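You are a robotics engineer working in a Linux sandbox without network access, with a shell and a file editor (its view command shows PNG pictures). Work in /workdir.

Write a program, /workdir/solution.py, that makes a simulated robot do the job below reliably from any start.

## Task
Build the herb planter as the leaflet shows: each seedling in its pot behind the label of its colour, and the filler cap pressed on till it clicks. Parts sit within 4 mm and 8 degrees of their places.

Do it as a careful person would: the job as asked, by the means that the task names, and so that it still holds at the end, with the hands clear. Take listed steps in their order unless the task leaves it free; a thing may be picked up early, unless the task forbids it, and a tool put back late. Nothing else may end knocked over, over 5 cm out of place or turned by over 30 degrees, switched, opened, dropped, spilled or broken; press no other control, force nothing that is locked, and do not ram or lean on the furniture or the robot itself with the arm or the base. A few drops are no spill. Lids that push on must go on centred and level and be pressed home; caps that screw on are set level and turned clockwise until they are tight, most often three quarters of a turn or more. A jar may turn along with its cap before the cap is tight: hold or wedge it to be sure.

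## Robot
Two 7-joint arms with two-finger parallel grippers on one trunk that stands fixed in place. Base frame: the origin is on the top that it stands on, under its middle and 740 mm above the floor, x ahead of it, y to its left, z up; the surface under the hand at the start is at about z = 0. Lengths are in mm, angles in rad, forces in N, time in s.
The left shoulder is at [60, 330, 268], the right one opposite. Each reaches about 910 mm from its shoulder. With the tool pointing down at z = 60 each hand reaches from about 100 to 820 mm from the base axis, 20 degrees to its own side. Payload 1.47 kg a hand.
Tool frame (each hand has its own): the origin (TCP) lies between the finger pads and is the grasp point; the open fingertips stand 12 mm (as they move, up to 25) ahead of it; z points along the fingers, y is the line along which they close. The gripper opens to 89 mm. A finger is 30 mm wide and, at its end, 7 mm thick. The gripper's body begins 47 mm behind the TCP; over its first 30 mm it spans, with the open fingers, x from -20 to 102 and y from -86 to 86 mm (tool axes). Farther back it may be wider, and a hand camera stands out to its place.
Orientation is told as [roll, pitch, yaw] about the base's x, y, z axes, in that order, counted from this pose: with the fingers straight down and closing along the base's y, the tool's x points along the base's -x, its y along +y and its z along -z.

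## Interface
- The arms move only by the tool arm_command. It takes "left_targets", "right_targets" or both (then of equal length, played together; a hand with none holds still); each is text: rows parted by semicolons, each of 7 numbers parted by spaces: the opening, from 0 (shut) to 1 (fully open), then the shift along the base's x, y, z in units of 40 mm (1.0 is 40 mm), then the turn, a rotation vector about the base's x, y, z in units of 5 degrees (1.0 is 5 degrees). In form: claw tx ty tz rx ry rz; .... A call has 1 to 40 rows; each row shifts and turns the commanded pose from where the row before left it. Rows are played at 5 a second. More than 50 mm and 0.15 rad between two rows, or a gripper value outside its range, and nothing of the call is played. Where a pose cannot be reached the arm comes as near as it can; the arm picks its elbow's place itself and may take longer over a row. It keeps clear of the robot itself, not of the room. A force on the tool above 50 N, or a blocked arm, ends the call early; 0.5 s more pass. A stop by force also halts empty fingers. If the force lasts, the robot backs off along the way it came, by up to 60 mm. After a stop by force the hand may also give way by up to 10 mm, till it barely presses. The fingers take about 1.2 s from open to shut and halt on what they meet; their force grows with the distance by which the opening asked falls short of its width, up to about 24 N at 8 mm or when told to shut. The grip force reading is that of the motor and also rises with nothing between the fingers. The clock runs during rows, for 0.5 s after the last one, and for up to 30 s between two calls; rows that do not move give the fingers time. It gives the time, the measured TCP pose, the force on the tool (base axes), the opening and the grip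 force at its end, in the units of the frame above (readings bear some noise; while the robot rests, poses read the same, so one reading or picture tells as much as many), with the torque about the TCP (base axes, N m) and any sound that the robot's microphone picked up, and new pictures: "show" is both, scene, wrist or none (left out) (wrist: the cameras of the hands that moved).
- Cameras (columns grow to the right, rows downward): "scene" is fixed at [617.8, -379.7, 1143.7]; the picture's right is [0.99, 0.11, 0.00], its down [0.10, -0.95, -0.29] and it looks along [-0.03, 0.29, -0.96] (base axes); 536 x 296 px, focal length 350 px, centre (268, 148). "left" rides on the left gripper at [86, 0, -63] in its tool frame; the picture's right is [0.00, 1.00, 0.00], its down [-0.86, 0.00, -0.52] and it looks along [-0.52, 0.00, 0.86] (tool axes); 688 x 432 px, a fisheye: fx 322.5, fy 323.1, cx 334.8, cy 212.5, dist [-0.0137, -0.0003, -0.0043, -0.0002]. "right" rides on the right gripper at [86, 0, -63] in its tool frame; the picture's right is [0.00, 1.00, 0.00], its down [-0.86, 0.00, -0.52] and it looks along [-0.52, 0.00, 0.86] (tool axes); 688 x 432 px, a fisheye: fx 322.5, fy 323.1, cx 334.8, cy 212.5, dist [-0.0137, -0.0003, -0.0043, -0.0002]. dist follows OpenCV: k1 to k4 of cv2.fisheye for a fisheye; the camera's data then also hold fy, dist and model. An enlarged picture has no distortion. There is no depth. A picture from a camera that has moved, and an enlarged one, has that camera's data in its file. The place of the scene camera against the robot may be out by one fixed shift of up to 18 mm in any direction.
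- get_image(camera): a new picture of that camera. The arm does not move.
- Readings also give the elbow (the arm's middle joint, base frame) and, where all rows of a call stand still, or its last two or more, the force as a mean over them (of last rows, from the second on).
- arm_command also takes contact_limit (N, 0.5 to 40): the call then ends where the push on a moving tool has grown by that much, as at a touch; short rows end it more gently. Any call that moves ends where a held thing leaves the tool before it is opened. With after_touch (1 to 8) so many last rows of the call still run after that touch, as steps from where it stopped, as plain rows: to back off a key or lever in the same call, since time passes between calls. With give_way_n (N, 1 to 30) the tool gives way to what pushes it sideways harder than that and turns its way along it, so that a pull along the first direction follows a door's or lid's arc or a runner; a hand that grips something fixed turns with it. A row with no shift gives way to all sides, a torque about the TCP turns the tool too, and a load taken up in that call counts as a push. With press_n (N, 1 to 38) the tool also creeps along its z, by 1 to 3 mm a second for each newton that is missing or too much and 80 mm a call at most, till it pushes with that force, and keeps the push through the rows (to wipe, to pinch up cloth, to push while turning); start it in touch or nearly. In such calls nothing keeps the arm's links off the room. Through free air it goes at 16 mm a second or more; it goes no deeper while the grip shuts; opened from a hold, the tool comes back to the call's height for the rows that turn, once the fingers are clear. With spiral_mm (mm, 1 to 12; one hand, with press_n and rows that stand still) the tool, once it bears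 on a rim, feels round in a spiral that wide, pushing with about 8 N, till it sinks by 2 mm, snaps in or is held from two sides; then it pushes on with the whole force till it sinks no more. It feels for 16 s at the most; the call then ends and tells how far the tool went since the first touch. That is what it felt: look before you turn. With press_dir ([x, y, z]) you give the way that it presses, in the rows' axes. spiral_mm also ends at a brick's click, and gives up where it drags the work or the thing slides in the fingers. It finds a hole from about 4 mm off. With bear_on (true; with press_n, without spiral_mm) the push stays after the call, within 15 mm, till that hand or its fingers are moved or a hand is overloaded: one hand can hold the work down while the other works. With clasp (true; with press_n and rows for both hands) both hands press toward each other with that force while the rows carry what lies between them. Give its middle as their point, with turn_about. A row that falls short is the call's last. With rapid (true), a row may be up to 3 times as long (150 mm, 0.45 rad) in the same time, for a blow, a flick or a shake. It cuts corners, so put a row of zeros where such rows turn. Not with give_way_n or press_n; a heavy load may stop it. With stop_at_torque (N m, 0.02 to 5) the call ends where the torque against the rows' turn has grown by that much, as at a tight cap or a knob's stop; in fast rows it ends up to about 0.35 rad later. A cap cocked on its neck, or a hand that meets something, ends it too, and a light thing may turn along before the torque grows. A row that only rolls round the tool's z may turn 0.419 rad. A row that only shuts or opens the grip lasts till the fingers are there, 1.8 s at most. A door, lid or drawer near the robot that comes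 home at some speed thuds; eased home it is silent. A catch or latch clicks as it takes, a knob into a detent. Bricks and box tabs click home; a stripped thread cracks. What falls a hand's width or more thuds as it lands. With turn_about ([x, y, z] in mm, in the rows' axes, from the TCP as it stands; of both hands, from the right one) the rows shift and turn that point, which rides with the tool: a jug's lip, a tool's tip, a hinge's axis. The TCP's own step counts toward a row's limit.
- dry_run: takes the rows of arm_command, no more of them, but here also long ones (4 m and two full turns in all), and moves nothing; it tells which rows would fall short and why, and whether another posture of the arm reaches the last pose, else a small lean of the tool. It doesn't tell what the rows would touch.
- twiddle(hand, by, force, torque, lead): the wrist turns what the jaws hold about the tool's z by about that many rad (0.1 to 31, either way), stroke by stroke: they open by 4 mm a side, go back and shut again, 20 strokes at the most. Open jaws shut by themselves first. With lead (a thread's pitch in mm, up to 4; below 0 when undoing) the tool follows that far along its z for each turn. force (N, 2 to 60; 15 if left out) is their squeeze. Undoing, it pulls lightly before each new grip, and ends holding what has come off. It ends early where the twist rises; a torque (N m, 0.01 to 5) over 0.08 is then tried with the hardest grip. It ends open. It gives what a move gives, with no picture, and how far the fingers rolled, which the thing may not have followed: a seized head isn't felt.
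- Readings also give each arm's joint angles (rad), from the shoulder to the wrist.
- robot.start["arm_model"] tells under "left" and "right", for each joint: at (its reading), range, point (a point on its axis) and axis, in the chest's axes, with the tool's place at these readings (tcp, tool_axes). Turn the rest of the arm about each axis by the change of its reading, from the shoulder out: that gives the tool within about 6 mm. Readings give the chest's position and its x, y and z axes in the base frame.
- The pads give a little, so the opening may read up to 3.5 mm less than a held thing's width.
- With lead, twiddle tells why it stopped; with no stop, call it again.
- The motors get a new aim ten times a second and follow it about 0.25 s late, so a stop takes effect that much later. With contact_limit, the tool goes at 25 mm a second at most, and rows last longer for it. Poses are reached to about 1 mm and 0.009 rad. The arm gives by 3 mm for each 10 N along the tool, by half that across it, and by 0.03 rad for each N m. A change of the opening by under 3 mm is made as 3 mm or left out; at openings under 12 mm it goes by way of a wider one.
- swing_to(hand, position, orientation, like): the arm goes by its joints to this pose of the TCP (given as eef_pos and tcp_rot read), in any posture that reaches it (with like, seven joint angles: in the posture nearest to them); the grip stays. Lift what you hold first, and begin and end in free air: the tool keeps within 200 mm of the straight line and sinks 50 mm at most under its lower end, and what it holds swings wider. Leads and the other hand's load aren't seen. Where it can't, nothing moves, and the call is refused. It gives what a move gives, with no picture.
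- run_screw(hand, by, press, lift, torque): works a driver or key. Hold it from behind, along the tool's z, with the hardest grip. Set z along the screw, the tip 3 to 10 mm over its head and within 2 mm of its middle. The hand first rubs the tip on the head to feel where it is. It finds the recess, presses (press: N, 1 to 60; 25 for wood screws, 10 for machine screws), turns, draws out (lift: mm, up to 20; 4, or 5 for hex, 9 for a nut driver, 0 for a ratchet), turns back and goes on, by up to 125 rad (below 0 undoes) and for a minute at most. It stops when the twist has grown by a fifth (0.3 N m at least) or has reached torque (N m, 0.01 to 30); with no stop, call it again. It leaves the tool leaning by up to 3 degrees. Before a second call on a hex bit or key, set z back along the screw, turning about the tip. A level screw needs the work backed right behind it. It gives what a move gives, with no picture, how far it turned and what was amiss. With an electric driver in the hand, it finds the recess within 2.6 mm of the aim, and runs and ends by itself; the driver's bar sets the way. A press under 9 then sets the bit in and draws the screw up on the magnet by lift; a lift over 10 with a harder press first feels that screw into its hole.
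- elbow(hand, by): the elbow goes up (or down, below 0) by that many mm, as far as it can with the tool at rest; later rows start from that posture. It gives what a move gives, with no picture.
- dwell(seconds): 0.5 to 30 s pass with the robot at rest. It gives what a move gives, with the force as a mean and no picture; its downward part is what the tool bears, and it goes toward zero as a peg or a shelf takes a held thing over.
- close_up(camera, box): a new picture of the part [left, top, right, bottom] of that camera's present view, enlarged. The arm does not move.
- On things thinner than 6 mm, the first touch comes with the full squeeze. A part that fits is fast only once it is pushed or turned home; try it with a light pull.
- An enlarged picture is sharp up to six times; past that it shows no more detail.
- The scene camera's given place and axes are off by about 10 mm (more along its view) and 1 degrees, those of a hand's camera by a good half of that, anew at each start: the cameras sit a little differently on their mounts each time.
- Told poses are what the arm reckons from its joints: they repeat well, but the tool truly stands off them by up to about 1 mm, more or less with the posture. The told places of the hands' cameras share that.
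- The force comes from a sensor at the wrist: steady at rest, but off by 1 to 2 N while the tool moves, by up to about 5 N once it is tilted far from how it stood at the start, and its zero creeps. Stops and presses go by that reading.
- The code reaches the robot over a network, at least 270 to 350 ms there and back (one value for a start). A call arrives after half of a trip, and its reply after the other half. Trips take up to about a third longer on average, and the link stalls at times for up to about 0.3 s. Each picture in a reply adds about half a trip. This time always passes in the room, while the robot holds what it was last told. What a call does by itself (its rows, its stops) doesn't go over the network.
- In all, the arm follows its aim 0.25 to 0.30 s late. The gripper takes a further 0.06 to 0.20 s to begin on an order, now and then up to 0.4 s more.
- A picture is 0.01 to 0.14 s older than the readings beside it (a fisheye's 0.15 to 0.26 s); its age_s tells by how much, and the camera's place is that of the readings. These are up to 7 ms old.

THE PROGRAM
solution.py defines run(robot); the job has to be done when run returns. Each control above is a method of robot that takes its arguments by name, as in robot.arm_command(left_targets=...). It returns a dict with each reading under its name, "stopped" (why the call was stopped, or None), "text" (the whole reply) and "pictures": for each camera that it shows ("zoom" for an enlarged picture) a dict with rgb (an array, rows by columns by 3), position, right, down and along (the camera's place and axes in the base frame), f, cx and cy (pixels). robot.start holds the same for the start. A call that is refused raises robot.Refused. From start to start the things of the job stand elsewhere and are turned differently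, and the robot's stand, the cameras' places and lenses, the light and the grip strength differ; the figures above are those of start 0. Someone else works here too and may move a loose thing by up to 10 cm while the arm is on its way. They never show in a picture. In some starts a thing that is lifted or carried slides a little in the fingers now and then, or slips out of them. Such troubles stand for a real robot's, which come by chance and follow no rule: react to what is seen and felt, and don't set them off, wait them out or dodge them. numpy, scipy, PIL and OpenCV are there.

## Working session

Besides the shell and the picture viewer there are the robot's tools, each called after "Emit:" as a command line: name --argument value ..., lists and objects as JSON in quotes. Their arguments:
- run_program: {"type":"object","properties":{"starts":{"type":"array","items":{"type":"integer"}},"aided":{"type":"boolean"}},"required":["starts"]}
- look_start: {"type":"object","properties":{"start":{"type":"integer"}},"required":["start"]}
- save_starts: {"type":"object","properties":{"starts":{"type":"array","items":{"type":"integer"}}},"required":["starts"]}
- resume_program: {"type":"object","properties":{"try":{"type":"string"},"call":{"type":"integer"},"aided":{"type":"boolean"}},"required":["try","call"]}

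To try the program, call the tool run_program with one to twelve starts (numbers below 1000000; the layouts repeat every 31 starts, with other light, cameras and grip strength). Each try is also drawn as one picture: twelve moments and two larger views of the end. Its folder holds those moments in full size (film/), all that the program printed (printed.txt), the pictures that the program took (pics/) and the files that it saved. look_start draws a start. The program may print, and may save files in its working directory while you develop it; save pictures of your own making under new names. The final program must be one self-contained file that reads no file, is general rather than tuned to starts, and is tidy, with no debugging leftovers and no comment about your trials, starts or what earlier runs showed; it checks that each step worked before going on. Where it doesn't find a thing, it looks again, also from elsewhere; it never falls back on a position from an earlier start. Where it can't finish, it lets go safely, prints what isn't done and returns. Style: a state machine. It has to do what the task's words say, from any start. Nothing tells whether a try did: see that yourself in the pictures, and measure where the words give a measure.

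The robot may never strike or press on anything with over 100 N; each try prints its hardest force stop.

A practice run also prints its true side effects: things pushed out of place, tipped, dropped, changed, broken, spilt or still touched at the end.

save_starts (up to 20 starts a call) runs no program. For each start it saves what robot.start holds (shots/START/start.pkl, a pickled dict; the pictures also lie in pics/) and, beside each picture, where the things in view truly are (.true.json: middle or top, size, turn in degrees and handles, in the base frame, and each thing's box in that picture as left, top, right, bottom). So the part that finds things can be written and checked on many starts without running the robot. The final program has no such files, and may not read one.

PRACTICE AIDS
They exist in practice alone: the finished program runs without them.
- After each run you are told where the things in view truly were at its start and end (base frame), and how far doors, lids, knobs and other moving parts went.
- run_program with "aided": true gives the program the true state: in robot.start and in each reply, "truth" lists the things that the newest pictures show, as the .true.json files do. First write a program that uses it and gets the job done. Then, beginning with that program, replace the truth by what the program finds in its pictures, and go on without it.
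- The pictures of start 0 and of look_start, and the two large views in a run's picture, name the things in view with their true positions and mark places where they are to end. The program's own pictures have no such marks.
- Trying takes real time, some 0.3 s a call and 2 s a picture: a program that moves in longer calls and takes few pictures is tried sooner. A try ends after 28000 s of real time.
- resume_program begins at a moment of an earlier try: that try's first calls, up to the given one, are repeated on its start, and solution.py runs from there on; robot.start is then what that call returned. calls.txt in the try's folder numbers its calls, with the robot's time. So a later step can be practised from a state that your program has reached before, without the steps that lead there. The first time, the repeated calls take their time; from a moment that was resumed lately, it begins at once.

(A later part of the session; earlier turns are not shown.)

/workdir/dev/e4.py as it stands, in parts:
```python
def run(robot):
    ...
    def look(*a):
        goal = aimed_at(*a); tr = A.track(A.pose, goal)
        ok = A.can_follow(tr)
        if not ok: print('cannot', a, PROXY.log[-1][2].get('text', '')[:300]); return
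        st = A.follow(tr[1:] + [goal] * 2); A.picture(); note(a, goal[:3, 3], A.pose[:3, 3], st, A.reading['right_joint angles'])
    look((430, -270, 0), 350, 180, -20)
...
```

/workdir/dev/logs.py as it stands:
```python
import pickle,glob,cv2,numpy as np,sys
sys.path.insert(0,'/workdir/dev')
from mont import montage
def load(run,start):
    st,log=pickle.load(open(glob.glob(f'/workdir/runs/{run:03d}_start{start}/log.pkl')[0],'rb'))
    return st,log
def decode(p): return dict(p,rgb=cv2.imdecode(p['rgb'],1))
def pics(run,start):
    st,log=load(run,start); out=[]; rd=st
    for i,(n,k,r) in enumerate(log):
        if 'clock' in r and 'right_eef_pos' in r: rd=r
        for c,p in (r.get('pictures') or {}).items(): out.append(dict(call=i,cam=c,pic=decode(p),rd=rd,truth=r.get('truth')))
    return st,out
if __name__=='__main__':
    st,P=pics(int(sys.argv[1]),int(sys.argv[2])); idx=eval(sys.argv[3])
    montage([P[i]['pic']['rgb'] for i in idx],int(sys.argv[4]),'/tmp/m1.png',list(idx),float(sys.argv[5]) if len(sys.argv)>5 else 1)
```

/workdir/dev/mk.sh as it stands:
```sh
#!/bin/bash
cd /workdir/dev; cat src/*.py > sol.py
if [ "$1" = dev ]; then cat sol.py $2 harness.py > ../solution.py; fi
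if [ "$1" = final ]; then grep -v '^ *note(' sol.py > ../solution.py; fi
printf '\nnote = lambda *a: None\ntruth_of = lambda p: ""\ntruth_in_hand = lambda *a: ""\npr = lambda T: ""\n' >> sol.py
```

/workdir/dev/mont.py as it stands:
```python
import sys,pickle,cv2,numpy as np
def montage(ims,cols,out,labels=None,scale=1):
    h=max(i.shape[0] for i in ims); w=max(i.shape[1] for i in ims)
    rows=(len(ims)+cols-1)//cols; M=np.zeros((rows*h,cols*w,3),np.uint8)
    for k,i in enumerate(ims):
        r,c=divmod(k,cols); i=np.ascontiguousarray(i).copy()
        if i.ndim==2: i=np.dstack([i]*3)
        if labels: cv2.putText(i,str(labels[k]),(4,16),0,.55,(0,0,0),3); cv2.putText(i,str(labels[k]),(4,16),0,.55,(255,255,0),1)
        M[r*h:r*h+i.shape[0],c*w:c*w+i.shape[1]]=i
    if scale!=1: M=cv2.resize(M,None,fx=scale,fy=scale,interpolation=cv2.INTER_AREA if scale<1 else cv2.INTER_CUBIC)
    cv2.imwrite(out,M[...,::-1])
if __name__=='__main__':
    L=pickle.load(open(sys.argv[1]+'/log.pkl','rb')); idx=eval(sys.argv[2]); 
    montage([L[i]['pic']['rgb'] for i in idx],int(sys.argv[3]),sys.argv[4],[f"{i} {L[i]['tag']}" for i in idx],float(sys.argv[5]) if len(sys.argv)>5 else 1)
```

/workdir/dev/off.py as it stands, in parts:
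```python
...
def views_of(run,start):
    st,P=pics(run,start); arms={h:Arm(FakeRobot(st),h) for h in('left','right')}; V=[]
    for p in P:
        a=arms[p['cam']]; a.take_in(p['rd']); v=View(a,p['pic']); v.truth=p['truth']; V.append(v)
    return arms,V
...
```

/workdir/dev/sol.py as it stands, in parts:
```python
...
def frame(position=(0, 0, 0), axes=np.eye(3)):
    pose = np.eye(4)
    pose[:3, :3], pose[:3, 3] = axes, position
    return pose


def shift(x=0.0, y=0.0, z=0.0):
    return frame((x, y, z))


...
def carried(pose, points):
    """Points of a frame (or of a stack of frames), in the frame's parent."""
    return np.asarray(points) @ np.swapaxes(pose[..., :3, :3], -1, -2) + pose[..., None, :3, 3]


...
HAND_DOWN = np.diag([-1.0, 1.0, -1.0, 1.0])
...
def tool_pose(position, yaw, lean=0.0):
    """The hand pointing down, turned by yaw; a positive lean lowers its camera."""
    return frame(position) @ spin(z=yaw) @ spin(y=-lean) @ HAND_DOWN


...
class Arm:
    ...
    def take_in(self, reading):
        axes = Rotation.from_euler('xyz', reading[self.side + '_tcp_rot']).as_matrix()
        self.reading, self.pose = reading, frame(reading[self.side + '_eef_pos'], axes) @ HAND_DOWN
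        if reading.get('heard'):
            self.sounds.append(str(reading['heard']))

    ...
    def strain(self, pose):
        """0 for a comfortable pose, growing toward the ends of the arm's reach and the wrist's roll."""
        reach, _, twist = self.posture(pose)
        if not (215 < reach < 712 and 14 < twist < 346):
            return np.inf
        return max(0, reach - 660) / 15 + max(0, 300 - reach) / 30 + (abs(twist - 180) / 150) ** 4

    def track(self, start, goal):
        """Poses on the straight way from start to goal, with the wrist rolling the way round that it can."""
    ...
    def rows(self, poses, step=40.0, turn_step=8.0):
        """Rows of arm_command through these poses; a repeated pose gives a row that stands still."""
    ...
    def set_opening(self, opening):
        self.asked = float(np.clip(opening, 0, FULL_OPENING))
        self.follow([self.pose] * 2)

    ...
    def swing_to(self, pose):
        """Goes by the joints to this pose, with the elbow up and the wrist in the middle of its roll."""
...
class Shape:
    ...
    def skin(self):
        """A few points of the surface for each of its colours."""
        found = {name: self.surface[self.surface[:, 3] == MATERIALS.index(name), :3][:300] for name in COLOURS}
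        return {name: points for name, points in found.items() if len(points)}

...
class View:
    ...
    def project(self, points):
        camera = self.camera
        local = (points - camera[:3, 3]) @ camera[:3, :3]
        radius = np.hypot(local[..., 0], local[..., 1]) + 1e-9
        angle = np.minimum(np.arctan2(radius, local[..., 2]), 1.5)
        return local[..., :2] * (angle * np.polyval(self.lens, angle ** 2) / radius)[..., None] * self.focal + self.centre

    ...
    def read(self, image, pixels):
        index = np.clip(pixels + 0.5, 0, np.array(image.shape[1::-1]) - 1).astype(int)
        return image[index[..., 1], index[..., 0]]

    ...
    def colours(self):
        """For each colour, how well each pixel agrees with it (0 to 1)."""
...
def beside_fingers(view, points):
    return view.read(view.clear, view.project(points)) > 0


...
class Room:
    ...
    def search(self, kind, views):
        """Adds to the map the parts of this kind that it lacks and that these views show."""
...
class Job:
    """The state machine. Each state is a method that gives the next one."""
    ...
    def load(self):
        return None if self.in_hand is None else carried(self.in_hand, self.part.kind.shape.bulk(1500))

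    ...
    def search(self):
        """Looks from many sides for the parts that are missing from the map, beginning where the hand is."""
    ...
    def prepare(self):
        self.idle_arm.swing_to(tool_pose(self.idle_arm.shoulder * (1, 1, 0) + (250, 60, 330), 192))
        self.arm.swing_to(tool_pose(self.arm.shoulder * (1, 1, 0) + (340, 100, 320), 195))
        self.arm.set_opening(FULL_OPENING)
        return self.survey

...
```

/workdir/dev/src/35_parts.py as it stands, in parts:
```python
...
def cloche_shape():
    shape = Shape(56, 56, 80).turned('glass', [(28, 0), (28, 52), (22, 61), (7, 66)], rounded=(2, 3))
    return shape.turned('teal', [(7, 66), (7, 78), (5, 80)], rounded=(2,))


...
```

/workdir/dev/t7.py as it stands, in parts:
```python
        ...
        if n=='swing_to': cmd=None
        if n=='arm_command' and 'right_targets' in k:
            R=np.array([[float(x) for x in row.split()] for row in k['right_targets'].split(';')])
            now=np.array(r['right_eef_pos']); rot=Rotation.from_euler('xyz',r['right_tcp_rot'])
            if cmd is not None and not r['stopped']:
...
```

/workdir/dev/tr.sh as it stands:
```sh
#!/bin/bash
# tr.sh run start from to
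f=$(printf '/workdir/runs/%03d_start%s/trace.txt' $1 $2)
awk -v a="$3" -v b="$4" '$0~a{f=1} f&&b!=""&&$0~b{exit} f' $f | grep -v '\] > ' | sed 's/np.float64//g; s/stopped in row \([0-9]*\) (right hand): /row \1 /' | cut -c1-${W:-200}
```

```bash
cd /workdir/dev && for s in 7 14; do echo "== $s"; grep -B1 -E 'SLID' /workdir/runs/013_start$s/trace.txt | grep -v SLID | sed 's/np.float64//g' | cut -c1-190 ; done; W=190 ./tr.sh 13 7 'plan purple label' 'plan yellow label'; W=190 ./tr.sh 13 7 'plan cap' | head -40
```

```text
== 7
[ 51  128s p15] in hand still E0.48 C0.91 best E0.81 C0.93 (-0.1 0.3 -0.9) r(-0.1 0.1 0.1) w 11.2 27.8 TRUE-est [ 0.6 -0.   0.3] tilt 4/4
--
[333  645s p108] in hand still E0.49 C0.54 best E0.72 C0.40 (0.0 -0.1 0.4) r(-1.6 -0.2 -0.4) w 38.1 26.8 TRUE-est [-0.1  0.6  0. ] tilt 1/0
--
[335  647s p109] in hand still E0.64 C0.43 best E0.71 C0.94 (0.1 -9.5 2.0) r(-13.4 -0.1 -0.2) w 38.1 26.9 TRUE-est [-1.2  0.8 -0.6] tilt 1/0
--
[337  650s p110] in hand still E0.38 C0.95 best E0.75 C0.88 (0.0 -1.1 -1.8) r(-0.8 0.0 0.5) w 38.1 27.0 TRUE-est [1.6 0.3 3.5] tilt 15/0
--
[407  773s p133] in hand still E0.60 C0.88 best E0.82 C0.95 (-2.0 -1.8 -3.0) r(-4.9 4.8 -0.2) w 25.6 28.0 TRUE-est [-0.4  0.5 -0.4] tilt 1/0
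== 14
[ 52  126s p15] in hand still E0.29 C0.80 best E0.79 C0.87 (-0.1 0.8 -2.2) r(0.0 -0.1 -0.2) w 11.3 28.0 TRUE-est [-0.5 -1.4  1.4] tilt 1/1
--
[311  588s p98] in hand still E0.40 C0.51 best E0.56 C0.53 (-0.0 0.1 -1.1) r(-0.2 0.0 0.0) w 13.7 28.1 TRUE-est [1.2 0.3 1.7] tilt 1/0
[317  614s p102] plan purple label [692.  71.  30.] cost 3.3 w 38 take (691.5 63.8 64.4) r(0.1 29.8 -90.3) leave (409.2 -315.8 102.4) r(0.0 30.1 -90.4) [0] 5
[320  622s p103] free (691.5 68.2 9.9) r(-3.8 -0.1 -0.1) 0.64 flat (691.5 71.2 10.0) r(0.0 0.0 0.4) 0.58
[320  622s p103] look (691.5 71.2 10.0) r(0.0 0.0 0.4) E0.57 C0.59 truth [692.0, 71.0, 31.0] yaw 0.0 tilt 0
[322  624s p104] free (690.4 66.9 9.5) r(-6.0 1.4 -0.6) 0.66 flat (691.5 71.4 9.9) r(-0.0 -0.0 -0.1) 0.64
[322  624s p104] look (691.5 71.4 9.9) r(-0.0 -0.0 -0.1) E0.68 C0.53 truth [692.0, 71.0, 31.0] yaw 0.0 tilt 0
[322  624s p104] free (690.0 67.1 9.0) r(-5.5 2.0 -0.6) 0.66 flat (691.5 71.4 9.9) r(-0.0 -0.0 -0.0) 0.61
[322  624s p104] both (691.5 71.4 9.9) r(-0.0 -0.0 -0.0)
[324  629s p104] descend 28.4 left -0.0 F [ 1.1  1.2 -1.3]  None
[325  631s p104] shut 38.1 27.4 F [ 0.8  0.8 -1. ] off [-0.23 -0.97 -0.12]
[326  631s p105] held (0.1 0.2 -0.2) r(0.0 -0.0 0.0) E0.43 C0.45 TRUE-est [-0.2  0.6 -0.3] tilt 1/0
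[328  634s p106] in hand still E0.59 C0.48 best E0.64 C0.50 (0.2 -1.5 -3.2) r(-0.8 -0.1 0.1) w 38.1 27.2 TRUE-est [-0.3 -0.1 -0.3] tilt 1/0
[331  643s p107] in hand still E0.51 C0.56 best E0.66 C0.43 (-0.0 -0.2 -0.4) r(-1.5 -0.1 -0.3) w 38.1 26.9 TRUE-est [-0.1  1.1 -0.1] tilt 1/0
[331  643s p107] planter (435.1 -271.7 41.5) r(-0.2 0.0 -0.5) E0.59 C0.79
[331  643s p107] miss [-0.13 -0.57 -8.3 ] askew 0.4
[333  645s p108] in hand still E0.49 C0.54 best E0.72 C0.40 (0.0 -0.1 0.4) r(-1.6 -0.2 -0.4) w 38.1 26.8 TRUE-est [-0.1  0.6  0. ] tilt 1/0
[333  645s p108] SLID
[333  645s p108] planter (435.2 -271.5 41.8) r(-0.2 0.0 -0.5) E0.61 C0.79
[333  645s p108] miss [ 0.43  0.73 -0.55] askew 1.7
[335  647s p109] in hand still E0.64 C0.43 best E0.71 C0.94 (0.1 -9.5 2.0) r(-13.4 -0.1 -0.2) w 38.1 26.9 TRUE-est [-1.2  0.8 -0.6] tilt 1/0
[335  647s p109] SLID
[335  647s p109] planter (435.0 -271.6 41.7) r(-0.2 0.0 -0.5) E0.61 C0.76
[335  647s p109] miss [-0.4   8.78 -1.4 ] askew 13.5
[337  650s p110] in hand still E0.38 C0.95 best E0.75 C0.88 (0.0 -1.1 -1.8) r(-0.8 0.0 0.5) w 38.1 27.0 TRUE-est [1.6 0.3 3.5] tilt 15/0
[337  650s p110] SLID
[337  650s p110] planter (435.2 -271.8 41.8) r(-0.2 -0.0 -0.5) E0.66 C0.81
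[337  650s p110] miss [-0.83  1.17  1.35] askew 0.9
[339  656s p110] descend 21.4 left 1.0 F [1.3 1.4 0.3]  None
[339  656s p110] insert (0, 0) early 0.0 short -1.5
[342  659s p111] planter (435.3 -271.6 41.6) r(-0.3 -0.1 -0.6) E0.66 C0.78
[342  659s p111] check purple label (-1.3 -2.2 -0.3) r(-0.5 -0.2 0.8) off 2.5 E0.40 C0.89 truth [410.0, -303.0, 63.0] yaw 0.0 tilt 56
[385  736s p125] plan cap [716. -72.  19.] cost 0.9 w 26 take (713.8 -72.0 46.2) r(-0.3 10.0 179.9) leave (535.9 -293.0 88.2) r(0.0 9.8 134.6) [0] 99
[388  743s p126] free (716.4 -70.3 9.4) r(0.3 1.3 0.0) 0.85 flat (716.9 -70.4 10.0) r(0.0 0.0 -0.0) 0.84
[388  743s p126] look (716.9 -70.4 10.0) r(0.0 0.0 -0.0) E0.80 C0.93 truth [717.0, -71.0, 20.0] yaw 7.0 tilt 0
[390  746s p127] free (720.4 -66.3 8.6) r(-0.9 0.4 -0.0) 0.01 flat (719.9 -65.9 10.0) r(-0.0 -0.0 -0.0) 0.01
[390  746s p127] look (719.9 -65.9 10.0) r(-0.0 -0.0 -0.0) E0.04 C0.00 truth [768.0, -26.0, 20.0] yaw 8.0 tilt 0
[390  746s p127] search cap 1 [(array([768., -26.,  18.]), 0, (0.89))]
[391  746s p127] plan cap [768. -26.  18.] cost 2.1 w 26 take (762.7 -31.5 46.5) r(-0.5 30.1 -135.3) leave (535.8 -302.1 89.8) r(-0.2 30.0 -105.5) [0] 32
[394  753s p128] free (766.7 -26.3 9.2) r(-1.1 2.3 -0.0) 0.88 flat (767.3 -26.0 10.0) r(-0.0 0.0 -0.0) 0.88
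[394  753s p128] look (767.3 -26.0 10.0) r(-0.0 0.0 -0.0) E0.85 C0.94 truth [768.0, -26.0, 20.0] yaw 8.0 tilt 0
[396  755s p129] free (766.4 -27.0 8.6) r(-3.0 3.4 -0.1) 0.85 flat (767.5 -26.0 9.8) r(-0.0 0.0 -0.0) 0.8
[396  755s p129] look (767.5 -26.0 9.8) r(-0.0 0.0 -0.0) E0.74 C0.96 truth [768.0, -26.0, 20.0] yaw 8.0 tilt 0
[396  755s p129] free (766.4 -26.9 9.0) r(-2.9 3.5 -0.1) 0.87 flat (767.4 -26.0 9.8) r(-0.0 0.0 -0.0) 0.85
[396  755s p129] both (767.4 -26.0 9.8) r(-0.0 0.0 -0.0)
[398  760s p129] descend 23.8 left 0.1 F [ 0.9 -0.3 -1.7]  None
[399  762s p129] shut 25.6 28.3 F [ 1.1  0.3 -1.7] off [ 0.92 -1.28 -0.11]
[400  762s p130] held (0.1 0.2 -0.1) r(-0.1 0.1 -0.0) E0.56 C0.93 TRUE-est [ 0.2  0.3 -0.7] tilt 1/0
[402  764s p131] in hand still E0.72 C0.91 best E0.85 C0.95 (-1.8 -1.6 -2.0) r(-5.1 5.2 -0.2) w 25.6 27.7 TRUE-est [-0.1  0.6  0.1] tilt 1/0
[405  771s p132] in hand still E0.58 C0.89 best E0.74 C0.95 (-2.0 -1.9 -2.7) r(-5.1 5.0 -0.2) w 25.6 27.4 TRUE-est [-0.5  0.6 -0.7] tilt 1/0
[405  771s p132] planter (434.4 -270.8 41.3) r(0.0 0.2 -0.3) E0.59 C0.64
[405  771s p132] miss [-0.23  0.78 -9.73] askew 0.3
[407  773s p133] in hand still E0.60 C0.88 best E0.82 C0.95 (-2.0 -1.8 -3.0) r(-4.9 4.8 -0.2) w 25.6 28.0 TRUE-est [-0.4  0.5 -0.4] tilt 1/0
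[407  773s p133] SLID
[407  773s p133] planter (434.2 -270.6 42.3) r(-0.0 -0.4 -0.1) E0.62 C0.68
[407  773s p133] miss [1.43 3.22 5.04] askew 7.2
[409  776s p134] in hand still E0.87 C0.93 best E0.87 C0.93 (-0.0 0.0 -0.0) r(-0.0 0.0 0.0) w 25.6 27.6 TRUE-est [ 2.5  0.8 -2.2] tilt 7/0
[409  776s p134] planter (434.2 -271.4 41.4) r(-0.0 0.1 -0.4) E0.64 C0.70
[409  776s p134] miss [-0.07 -0.74 -1.5 ] askew 0.6
[411  781s p134] descend 16.6 left 4.7 F [ 1.2  0.1 -1.7] row 9 the force on the tool changed by as muc None
[411  781s p134] insert (0, 0) early 0.0 short 2.2
[414  785s p135] planter (434.2 -271.3 42.0) r(-0.0 -0.2 -0.2) E0.60 C0.79
[414  785s p135] check cap (-3.0 -1.5 -0.2) r(-0.3 0.3 -0.0) off 3.3 E0.35 C0.00 truth [529.0, -698.0, -730.0] yaw -61.0 tilt 180
[417  791s p136] planter (435.4 -271.7 42.4) r(-0.1 0.1 -0.3) E0.66 C0.79
[417  791s p136] check cap (0.2 -0.7 -0.3) r(0.1 0.8 0.0) off 0.9 E0.27 C0.00 truth [529.0, -698.0, -730.0] yaw -61.0 tilt 180
[420  797s p137] planter (435.3 -271.9 42.1) r(0.1 0.1 -0.3) E0.67 C0.72
[420  797s p137] check cap (0.3 -0.5 -0.2) r(0.0 0.4 0.0) off 0.6 E0.29 C0.00 truth [529.0, -698.0, -730.0] yaw -61.0 tilt 180
[420  797s p137] search cap 1 []
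[424  806s p138] search cap 1 []
[427  811s p139] search cap 1 []
[430  820s p140] search cap 1 []
[433  826s p141] search cap 1 []
```

```bash
cd /workdir/dev && W=170 ./tr.sh 13 14 'plan cloche' | grep -E 'plan|look|refused|Cannot|search|free' | tail -42; python logs.py 13 14 "[69,72,90,99,100,101]" 3 0.7
```

```text
[340  641s p107] planter (436.7 -287.4 42.2) r(-0.1 0.0 0.4) E0.79 C0.81
[341  641s p107] plan cloche [ 87. 222.  26.] cost 11.9 w 14 take (138.1 239.8 35.4) r(39.2 37.8 51.0) leave (481.4 -284.6 141.9) r(0.1 -44.9 90.4) [0] 3
[345  654s p108] look (51.1 208.8 24.8) r(0.5 88.2 24.2) E0.49 C0.58 truth [86.0, 224.0, 28.0] yaw 114.0 tilt 90
[347  656s p109] look (52.2 208.1 27.1) r(0.3 88.0 24.1) E0.53 C0.00 truth [86.0, 224.0, 28.0] yaw 114.0 tilt 90
[347  656s p109] search cloche 1 []
[354  672s p110] search cloche 1 []
[357  678s p111] search cloche 1 []
[360  686s p112] search cloche 1 []
[363  694s p113] search cloche 1 []
[366  702s p114] search cloche 1 []
[369  709s p115] search cloche 1 []
[372  714s p116] search cloche 1 []
[375  719s p117] search cloche 1 []
[378  724s p118] search cloche 1 []
[382  731s p119] search cloche 1 []
[385  736s p120] search cloche 1 []
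[388  744s p121] search cloche 1 []
[391  750s p122] search cloche 1 [(array([ 87., 225.,  29.]), 89, (0.45))]
[395  756s p123] refused cost 11.7 (138.1 241.4 39.2) r(38.6 36.8 49.6) (481.4 -284.6 141.9) r(0.1 -44.9 90.4)
[396  756s p123] refused cost 13.2 (137.8 245.0 37.2) r(27.4 55.8 46.9) (483.3 -281.2 143.0) r(0.1 -30.0 105.4)
[397  756s p123] refused cost 16.3 (136.0 246.4 40.6) r(0.0 -44.0 -156.6) (473.7 -281.5 141.9) r(0.0 44.9 -134.6)
[398  756s p123] refused cost 18.0 (136.0 246.4 40.6) r(-0.0 44.0 23.4) (481.4 -284.6 141.9) r(0.1 -44.9 90.4)
[399  756s p123] refused cost 20.7 (87.0 217.6 40.8) r(-33.4 -24.7 -140.6) (491.1 -283.6 85.5) r(-0.1 60.0 -44.7)
[400  756s p123] refused cost 21.2 (87.0 217.6 40.8) r(33.4 24.7 39.4) (491.0 -264.0 85.5) r(0.0 -60.1 -134.6)
[401  756s p123] refused cost 22.0 (85.0 218.9 37.3) r(-30.0 1.0 -156.6) (486.1 -265.3 84.1) r(167.2 89.9 -132.3)
[402  756s p123] refused cost 11.7 (138.1 241.4 39.2) r(38.6 36.8 49.6) (214.8 72.4 103.5) r(0.0 -45.0 -15.0)
[403  756s p123] refused cost 13.2 (137.8 245.0 37.2) r(27.4 55.8 46.9) (218.6 73.5 104.6) r(0.0 -30.0 -30.0)
[404  756s p123] refused cost 16.4 (136.0 246.4 40.6) r(0.0 -44.0 -156.6) (228.0 59.2 103.5) r(-0.0 45.0 -75.0)
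[405  756s p123] refused cost 18.0 (136.0 246.4 40.6) r(-0.0 44.0 23.4) (214.8 72.4 103.5) r(0.0 -45.0 -15.0)
[406  756s p123] refused cost 19.7 (87.0 217.6 40.8) r(-33.4 -24.7 -140.6) (232.2 57.6 47.1) r(0.0 60.0 -60.0)
[407  756s p123] refused cost 11.1 (57.1 208.4 41.1) r(-21.1 44.1 -171.3) (193.7 82.1 50.9) r(0.0 46.0 158.4)
[408  756s p123] refused cost 11.7 (138.1 241.4 39.2) r(38.6 36.8 49.6) (246.5 20.5 50.0) r(-0.0 44.0 -66.6)
[409  756s p123] refused cost 13.2 (137.8 245.0 37.2) r(27.4 55.8 46.9) (247.0 19.4 46.9) r(-0.0 59.0 -66.6)
[410  756s p123] refused cost 16.0 (136.0 246.4 40.6) r(0.0 -44.0 -156.6) (274.5 -44.9 50.1) r(0.0 -44.0 158.4)
[411  756s p123] refused cost 17.0 (64.9 211.7 41.6) r(16.6 -25.1 16.5) (201.5 79.0 51.5) r(-0.0 -26.0 -21.6)
[412  756s p123] refused cost 17.1 (64.9 211.7 41.6) r(-16.6 25.1 -163.5) (201.5 79.0 51.5) r(0.0 26.0 158.4)
[413  756s p123] refused cost 17.6 (64.8 210.2 36.9) r(-30.0 1.0 -156.6) (200.4 -15.5 47.6) r(0.0 1.0 158.4)
[414  756s p123] refused cost 18.0 (64.8 210.2 36.9) r(30.0 -1.0 23.4) (200.9 79.3 47.6) r(-0.0 -1.0 -21.6)
[415  756s p123] refused cost 18.0 (136.0 246.4 40.6) r(-0.0 44.0 23.4) (246.5 20.5 50.0) r(-0.0 44.0 -66.6)
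[416  756s p123] refused cost 19.4 (87.0 217.6 40.8) r(-33.4 -24.7 -140.6) (222.1 -24.1 52.1) r(0.0 -29.0 158.4)
[417  756s p123] refused cost 20.4 (87.0 217.6 40.8) r(33.4 24.7 39.4) (224.1 72.3 52.1) r(-0.0 29.0 -66.6)
[417  756s p123] Cannot go on: the cloche cannot be taken where it lies
```

View /tmp/m1.png

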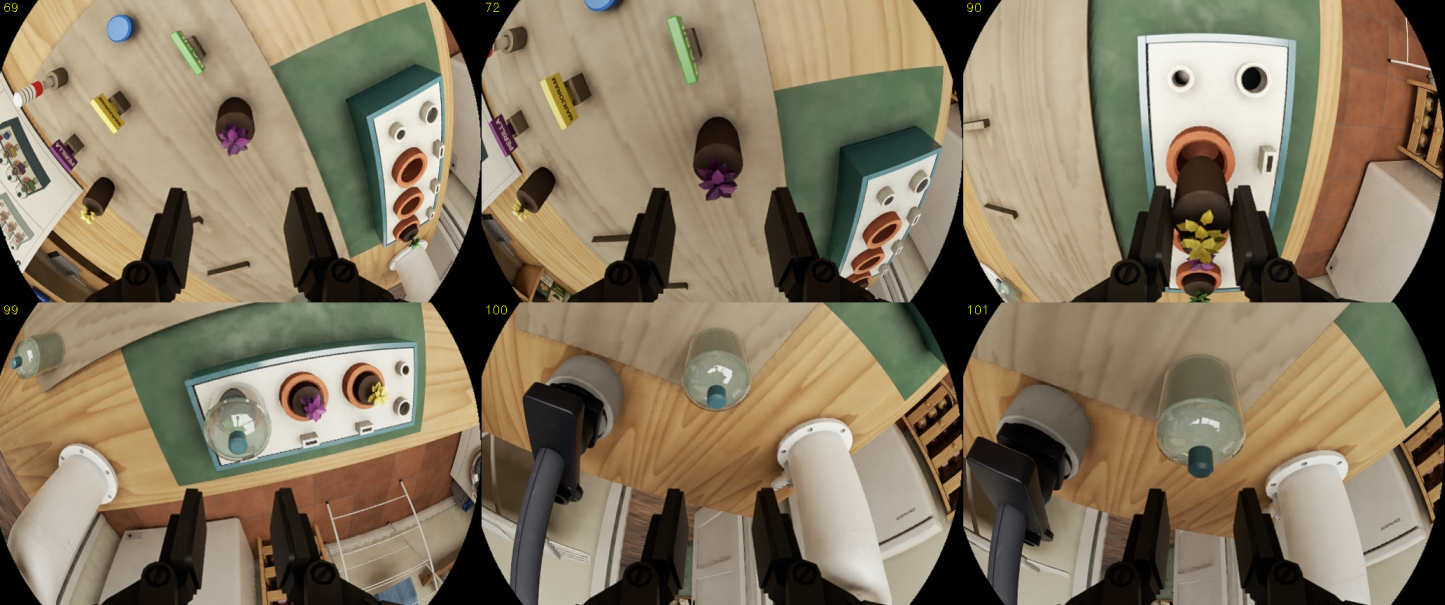

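```bash
cd /workdir/dev && python logs.py 13 14 "[107,108]" 2 1 && cat > d8.py <<'E'
from off import *
import re
# knob HSV in the pictures where a cloche is held or looked at
for run,start in ((13,0),(13,7),(13,14),(10,2),(10,11)):
    tr=open(glob.glob(f'/workdir/runs/{run:03d}_start{start}/trace.txt')[0]).read()
    arms,V=views_of(run,start)
    m=re.search(r'calibrated.*mount \((\S+) (\S+) (\S+)\) r\((\S+) (\S+) (\S+)\) \[(.*?)\]',tr)
    if not m: continue
    g=[float(x) for x in m.groups()[:6]]
    arms['right'].mount_error=frame(g[:3],Rotation.from_euler('xyz',g[3:],degrees=True).as_matrix()); wb=arms['right'].white_balance=np.array([float(x) for x in m[7].split()])
    sh=cloche_shape(); out=[]
    for i,v in enumerate(V):
        if v.arm.side!='right': continue
        for t in v.truth or []:
            if 'cloche' in t['name'] and t['tilt']<3 and norm(v.eye-t['centre'])<170:
                P=carried(shift(*t['centre'])@shift(z=-40),sh.skin['teal']); ok=beside_fingers(v,P)
                if ok.mean()<.3: continue
                px=v.read(v.rgb,v.project(P[ok]))*wb/255; hsv=cv2.cvtColor(np.median(px,0)[None,None].astype(np.float32),cv2.COLOR_RGB2HSV)[0,0]
                out.append((i,*hsv,v.read(v.colours['teal'],v.project(P[ok])).mean()))
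    out=np.array(out); print(run,start,wb); print(out[np.argsort(out[:,4])][:6].round(2))
E
python d8.py
```

```text
13 0 [0.95 1.   1.05]
[[ 83.   107.25   0.16   0.05   0.  ]
 [ 84.   135.43   0.11   0.06   0.  ]
 [ 69.   153.12   0.24   0.04   0.09]
 [ 70.   190.35   0.28   0.04   0.1 ]
 [ 86.   175.31   0.26   0.12   0.51]
 [ 85.   184.12   0.25   0.13   0.61]]
13 7 [0.94 1.   1.07]
[[ 86.   164.39   0.28   0.12   0.08]
 [ 76.   155.8    0.19   0.09   0.13]
 [ 69.   184.76   0.17   0.08   0.16]
 [ 85.   170.83   0.23   0.14   0.16]
 [ 70.   186.67   0.12   0.08   0.16]
 [ 77.   140.05   0.23   0.07   0.16]]
13 14 [0.98 0.99 1.04]
[[104.   156.95   0.38   0.09   0.02]
 [102.   155.15   0.36   0.07   0.02]
 [105.   165.35   0.35   0.09   0.03]
 [103.   147.72   0.34   0.07   0.04]
 [ 95.   145.88   0.26   0.06   0.09]
 [ 96.   159.61   0.29   0.05   0.09]]
10 2 [1.01 1.   0.99]
[[ 98.   162.42   0.26   0.06   0.05]
 [ 97.   178.     0.3    0.05   0.07]
 [ 73.   190.57   0.28   0.07   0.21]
 [ 72.   188.56   0.3    0.07   0.3 ]
 [ 90.   199.33   0.43   0.1    0.56]
 [ 92.   199.31   0.42   0.11   0.6 ]]
10 11 [0.97 1.   1.03]
[[ 85.   161.5    0.21   0.04   0.02]
 [ 84.   128.89   0.29   0.04   0.03]
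 [ 78.    91.24   0.19   0.05   0.03]
 [ 77.   106.94   0.14   0.05   0.05]
 [ 86.   172.93   0.38   0.08   0.25]
 [ 87.   151.78   0.35   0.08   0.29]]
```

View /tmp/m1.png

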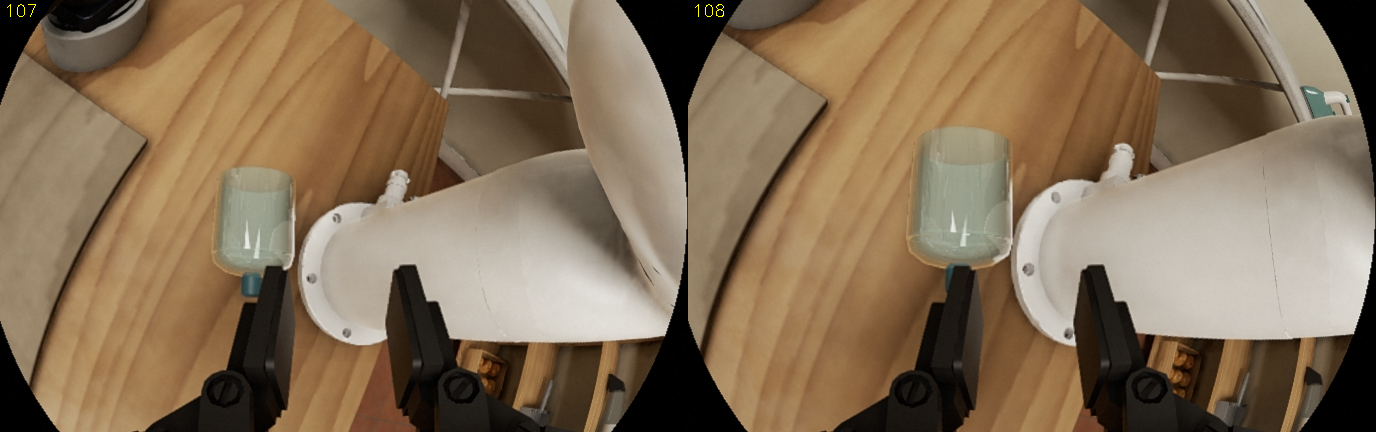

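```bash
cd /workdir/dev && cat > d9.py <<'E'
from off import *
st,log=load(13,14)
for i in [340,394,395,396,397,398,401,406,407,410,412]:
    n,k,r=log[i]
    if n=='dry_run': print(i,len(k['right_targets'].split(';')),'rows:',r['text'][:700].replace('\n',' | '),'\n')
for i in (339,393):
    for j in range(i,0,-1):
        if 'right_joint angles' in log[j][2]: r=log[j][2]; print(j,r['right_eef_pos'],r['right_tcp_rot'],r['right_joint angles'],r['right_elbow'], r['left_eef_pos'], r['left_joint angles'], r['left_elbow']); break
E
python d9.py
```

```text
340 35 rows: every row is in reach 

394 30 rows: right hand would fall short: row 8, 9, 10, 11, 12, 13, 14, 15, 16, 17, 18 (row 8: the arm would meet the other arm; short by 11.0 mm and 0.192 rad; another posture of the arm reaches the last pose) 

395 29 rows: right hand would fall short: row 13, 14 (row 13: the arm would meet the robot's body; short by 6.0 mm and 0.14 rad; another posture of the arm reaches the last pose) 

396 27 rows: right hand would fall short: row 12, 13, 14 (row 12: the arm would meet the other arm; short by 13.0 mm and 0.122 rad; another posture of the arm reaches the last pose) 

397 28 rows: right hand would fall short: row 9, 10, 11, 12, 13, 14, 15 (row 9: the arm would meet the other arm; short by 16.0 mm and 0.384 rad; another posture of the arm reaches the last pose) 

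398 31 rows: right hand would fall short: row 10, 11, 12, 13, 14, 15 (row 10: the arm would meet the other arm; short by 5.0 mm and 0.052 rad; another posture of the arm reaches the last pose) 

401 27 rows: right hand would fall short: row 11, 12, 13, 14, 15, 16, 17, 18, 19, 20, 21, 22, 23, 24, 25, 26, 27 (row 11: the arm would meet the other arm; short by 12.0 mm and 0.244 rad; another posture of the arm reaches the last pose) 

406 20 rows: right hand would fall short: row 7, 8, 9, 10, 11, 12, 13, 14, 15, 16, 17, 18, 19, 20 (row 7: the arm would meet the other arm; short by 20.0 mm and 0.175 rad; another posture of the arm reaches the last pose) 

407 27 rows: right hand would fall short: row 11, 12, 13, 14, 15, 16, 17, 18, 19, 20, 21, 22 (row 11: the arm would meet the other arm; short by 12.0 mm and 0.244 rad; another posture of the arm reaches the last pose) 

410 32 rows: right hand would fall short: row 11, 12, 13, 14, 15, 16, 17, 18, 19, 20, 21, 22, 23, 24, 25, 26, 27, 28, 29, 30 (row 11: the arm would meet the other arm; short by 6.0 mm and 0.087 rad; another posture of the arm reaches the last pose) 

412 21 rows: right hand would fall short: row 8, 9, 10, 11, 12, 13, 14, 15 (row 8: the arm would meet the other arm; short by 19.0 mm and 0.157 rad; another posture of the arm reaches the last pose) 

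338 [416.2, -271.5, 213.4] [0.0, -0.348, -2.611] [-1.14, -0.3, 1.269, 2.138, 0.136, 1.417, -0.503] [76.0, -244.0, 553.0] [309.5, 389.7, 330.0] [-0.222, -0.766, -0.007, 2.386, -0.007, 1.522, -0.017] [-101.9, 293.9, 515.1]
392 [179.5, 48.1, 198.9] [0.0, 0.08, 1.751] [-0.049, -0.496, 1.203, 2.262, 0.445, 1.18, 2.292] [-60.2, -275.2, 535.0] [309.5, 389.7, 330.0] [-0.22, -0.766, -0.009, 2.386, -0.007, 1.522, -0.017] [-102.1, 293.9, 515.0]
```

```bash
cd /workdir/dev && cat x_probe.py; python - <<'E'
from off import *
st,log=load(13,14)
for s in ('left','right'):
    m=st['arm_model'][s]
    print(s); [print(' ',k,np.round(m[k],2).tolist()) for k in m]
E
ls /workdir/runs/013_start14 /workdir/runs/013_start14/film | head -40
```

```text
def run(robot):
    job = Job(robot); R, L = job.right, job.left
    job.prepare()
    print(R.shoulder, L.shoulder)
    def one(A, take, up):
        if A.strain(take) == np.inf: return ' '
        poses = [A.pose] + A.track(A.pose, shift(z=up) @ take) + [take]
        t = robot.dry_run(**{A.side + '_targets': '; '.join(A.rows(poses[::2] + poses[-2:], 1000, 170))})['text']
        return '.' if 'every row' in t else 'A' if 'other arm' in t else 'B' if "robot's body" in t else 'S' if 'itself' in t else '?'
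    R.swing_to(tool_pose((280, 40, 230), 215))
    base = L.shoulder[:2]
    print('distance from left base 90..230 step 10, along bearing -80')
    for opening in (72, 34):
        R.set_opening(opening)
        for yaw, lean, z in ((100, 45, 35), (100, 60, 35), (100, 25, 35), (100, 0, 100), (100, 15, 100), (100, 30, 100), (280, -30, 100), (280, -45, 35), (190, 0, 100), (145, 20, 100)):
            if opening == 72 and z == 100: continue
            print(opening, yaw, lean, z, ''.join(one(R, tool_pose((*(base + d * np.array([np.cos(-1.4), np.sin(-1.4)])), z), yaw, lean), 85) for d in range(90, 231, 10)))
    print('yaw 90..450 step 20')
    for pos in ((59, 160, 98), (20, 150, 98), (40, 70, 98), (58, -200, 90), (20, -120, 98), (30, -230, 90)):
        for lean in (0, 25, 45, -25, -45):
            print(pos, '%4d' % lean, '|' + ''.join(one(R, tool_pose(pos, yaw, lean), 85) for yaw in range(90, 451, 20)) + '|')
left
  at [1.45, -0.34, -0.9, 2.15, -0.28, 1.23, -2.47]
  range [[-3.05, 3.05], [-2.02, 2.06], [-3.05, 3.05], [-0.05, 3.16], [-3.05, 3.05], [-1.66, 3.11], [-3.05, 3.05]]
  point [[60.0, 330.0, 0.0], [60.0, 330.0, 0.0], [47.6, 428.2, 275.8], [92.2, 402.8, 286.8], [377.0, 202.5, 241.0], [377.0, 202.5, 241.0], [436.3, 154.9, 144.1]]
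  axis [[0.0, 0.0, -1.0], [0.99, 0.12, 0.0], [0.04, -0.34, -0.94], [0.53, 0.81, -0.26], [-0.73, 0.59, 0.34], [0.63, 0.78, -0.0], [-0.0, 0.0, 1.0]]
/workdir/runs/013_start14:
calls.txt
film
film.png
log.pkl
pics
printed.txt
solution.py
trace.txt

/workdir/runs/013_start14/film:
00_0s.png
01_27s.png
02_64s.png
03_113s.png
04_146s.png
05_182s.png
06_257s.png
07_321s.png
08_400s.png
09_497s.png
10_694s.png
11_775s.pngTraceback (most recent call last):
  File "<stdin>", line 5, in <module>
    return _wrapfunc(a, 'round', decimals=decimals, out=out)
    return _wrapit(obj, method, *args, **kwds)
    result = getattr(arr, method)(*args, **kwds)
numpy._core._exceptions._UFuncOutputCastingError: Cannot cast ufunc 'multiply' output from dtype('float64') to dtype('bool') with casting rule 'same_kind'
```

View /workdir/runs/013_start14/film/09_497s.png

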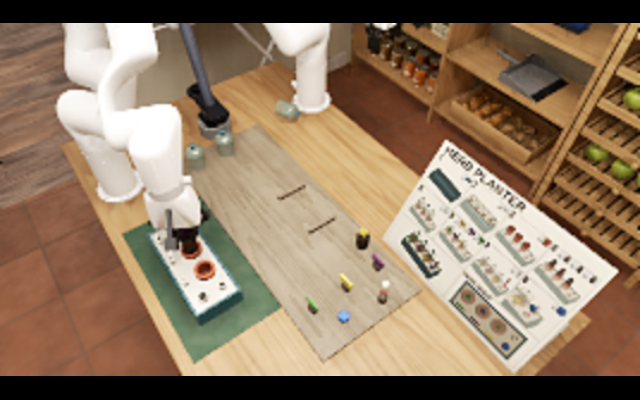

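```bash
cd /workdir/dev && cat > x_probe.py <<'E'


def run(robot):
    job = Job(robot); R, L = job.arm, job.idle_arm
    job.prepare()
    def one(A, take, up):
        if A.strain(take) == np.inf: return ' '
        poses = [A.pose] + A.track(A.pose, shift(z=up) @ take) + [take]
        t = robot.dry_run(**{A.side + '_targets': '; '.join(A.rows(poses[::2] + poses[-2:], 1000, 170))})['text']
        return '.' if 'every row' in t else 'A' if 'other arm' in t else 'B' if "robot's body" in t else 'S' if 'itself' in t else '?'
    R.swing_to(tool_pose((280, 40, 230), 215))
    R.set_opening(34)
    base = L.shoulder[:2]
    for like in (None, [0, 0, 0, 1.6, 0, 1.6, 0], [-1.5, 0, 1.3, 1.6, 0, 1.6, 0], [1.2, 0, -1.4, 1.6, 0, 1.6, 0], [-2.9, 0, 2.7, 1.6, 0, 1.6, 0]):
        if like:
            pose = tool_pose((*(base + (390, 80)), 400), 192)
            try:
                L.take_in(robot.swing_to(hand='left', position=pose[:3, 3].tolist(), orientation=Rotation.from_matrix((pose @ HAND_DOWN)[:3, :3]).as_euler('xyz').tolist(), like=like))
            except robot.Refused: continue
        print('left joints', L.reading['left_joint angles'], L.reading['left_elbow'])
        robot.get_image(camera='scene')
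        for bearing in (-80, -40):
            b = np.radians(bearing)
            for yaw, lean, z in ((180 + bearing, 45, 35), (180 + bearing, 25, 35), (180 + bearing, 0, 100), (360 + bearing, -30, 35), (270 + bearing, 0, 35)):
                print(bearing, '%4d %4d %4d' % (yaw, lean, z), ''.join(one(R, tool_pose((*(base + d * np.array([np.cos(b), np.sin(b)])), z), yaw, lean), 85) for d in range(90, 231, 15)))
E
./mk.sh dev x_probe.py
```

```text
(no output)
```

Emit:
run_program --starts '[14]' --aided true

```text
start 14: the program ran to its end; ended at 204 s after 479 calls; force stops 0; side effects: none; picture: runs/014_start14/film.png
truly, at the start (base frame, mm): glazed trough middle [430.0, -96.0, 35.0], turned 0.0 degrees; planter deck middle [430.0, 41.0, 32.0], turned 0.0 degrees; clay herb pot middle [225.0, 71.0, 30.0], turned 0.0 degrees; sweet basil seedling middle [620.0, -24.0, 44.0], turned 0.0 degrees; sweet basil label middle [692.0, -119.0, 31.0], turned 0.0 degrees; herb cloche middle [86.0, 224.0, 28.0], turned 114.0 degrees; clay herb pot middle [225.0, -24.0, 30.0], turned 0.0 degrees; red perilla seedling middle [620.0, -119.0, 44.0], turned 0.0 degrees; red perilla label middle [692.0, 71.0, 31.0], turned 0.0 degrees; herb cloche middle [115.0, -24.0, 50.0], turned 0.0 degrees; clay herb pot middle [225.0, -119.0, 30.0], turned 0.0 degrees; golden marjoram seedling middle [621.0, 85.0, 44.0], turned 71.0 degrees; golden marjoram label middle [692.0, -24.0, 31.0], turned 0.0 degrees; herb cloche middle [115.0, -119.0, 50.0], turned 0.0 degrees; water gauge middle [765.0, 26.0, 48.0], turned 0.0 degrees; filler cap middle [749.0, -75.0, 20.0], turned -171.0 degrees
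truly, at the end (base frame, mm): glazed trough middle [430.0, -96.0, 35.0], turned 0.0 degrees; planter deck middle [430.0, 41.0, 32.0], turned 0.0 degrees; clay herb pot middle [225.0, 71.0, 30.0], turned 0.0 degrees; sweet basil seedling middle [620.0, -24.0, 44.0], turned 0.0 degrees; sweet basil label middle [692.0, -119.0, 31.0], turned 0.0 degrees; herb cloche middle [86.0, 224.0, 28.0], turned 114.0 degrees; clay herb pot middle [225.0, -24.0, 30.0], turned 0.0 degrees; red perilla seedling middle [620.0, -119.0, 44.0], turned 0.0 degrees; red perilla label middle [692.0, 71.0, 31.0], turned 0.0 degrees; herb cloche middle [115.0, -24.0, 50.0], turned 0.0 degrees; clay herb pot middle [225.0, -119.0, 30.0], turned 0.0 degrees; golden marjoram seedling middle [621.0, 85.0, 44.0], turned 71.0 degrees; golden marjoram label middle [692.0, -24.0, 31.0], turned 0.0 degrees; herb cloche middle [115.0, -119.0, 50.0], turned 0.0 degrees; water gauge middle [765.0, 26.0, 48.0], turned 0.0 degrees; filler cap middle [749.0, -75.0, 20.0], turned -171.0 degrees
left joints [-0.23, -0.768, -0.002, 2.386, -0.003, 1.522, -0.023] [-101.0, 291.9, 515.1]
-80  100   45   35 A.........
-80  100   25   35 AAAA......
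-80  100    0  100        A..
-80  280  -30   35 AAAAAAA...
-80  190    0   35 AAAAAAA...
-40  140   45   35 BB........
-40  140   25   35 AA........
-40  140    0  100 AAAAA.....
-40  320  -30   35 AAAAA.....
-40  230    0   35 AAAAA.....
left joints [-0.216, -0.244, 0.012, 1.803, 0.002, 1.583, 0.002] [41.2, 325.0, 565.0]
-80  100   45   35 A.........
-80  100   25   35 AAAA......
-80  100    0  100        A..
-80  280  -30   35 AAAAAAA...
-80  190    0   35 AAAAAAA...
-40  140   45   35 BB........
-40  140   25   35 A.........
-40  140    0  100 AAAAA.....
-40  320  -30   35 AAAA......
-40  230    0   35 AAAA......
left joints [-1.084, -0.347, 0.695, 1.799, 0.222, 1.606, -0.206] [61.1, 260.1, 557.0]
-80  100   45   35 B.........
-80  100   25   35 B.........
-80  100    0  100        ...
-80  280  -30   35 AAA.......
-80  190    0   35 AAAAAA....
-40  140   45   35 AB........
-40  140   25   35 AAAA......
-40  140    0  100 AAAAAAAA..
-40  320  -30   35 AAAAAAA...
-40  230    0   35 AAAAAAA...
left joints [1.005, -0.471, -0.888, 1.787, -0.365, 1.656, 0.347] [39.0, 438.9, 544.0]
-80  100   45   35 B.........
-80  100   25   35 B.........
-80  100    0  100        ...
-80  280  -30   35 AAA.......
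-80  190    0   35 AABB......
-40  140   45   35 BB........
-40  140   25   35 B.........
-40  140    0  100 AAA.......
-40  320  -30   35 AAA.......
-40  230    0   35 AABB......
left joints [-2.684, 0.29, 2.602, 1.796, -0.143, 1.595, 0.14] [36.1, 372.0, 562.1]
-80  100   45   35 B.........
-80  100   25   35 B.........
-80  100    0  100        ...
-80  280  -30   35 AAA.......
-80  190    0   35 AABB......
-40  140   45   35 BB........
-40  140   25   35 B.........
-40  140    0  100 AAA.......
-40  320  -30   35 AAA.......
-40  230    0   35 AABB......
calls 479 clock 168.0 cpu 2
```

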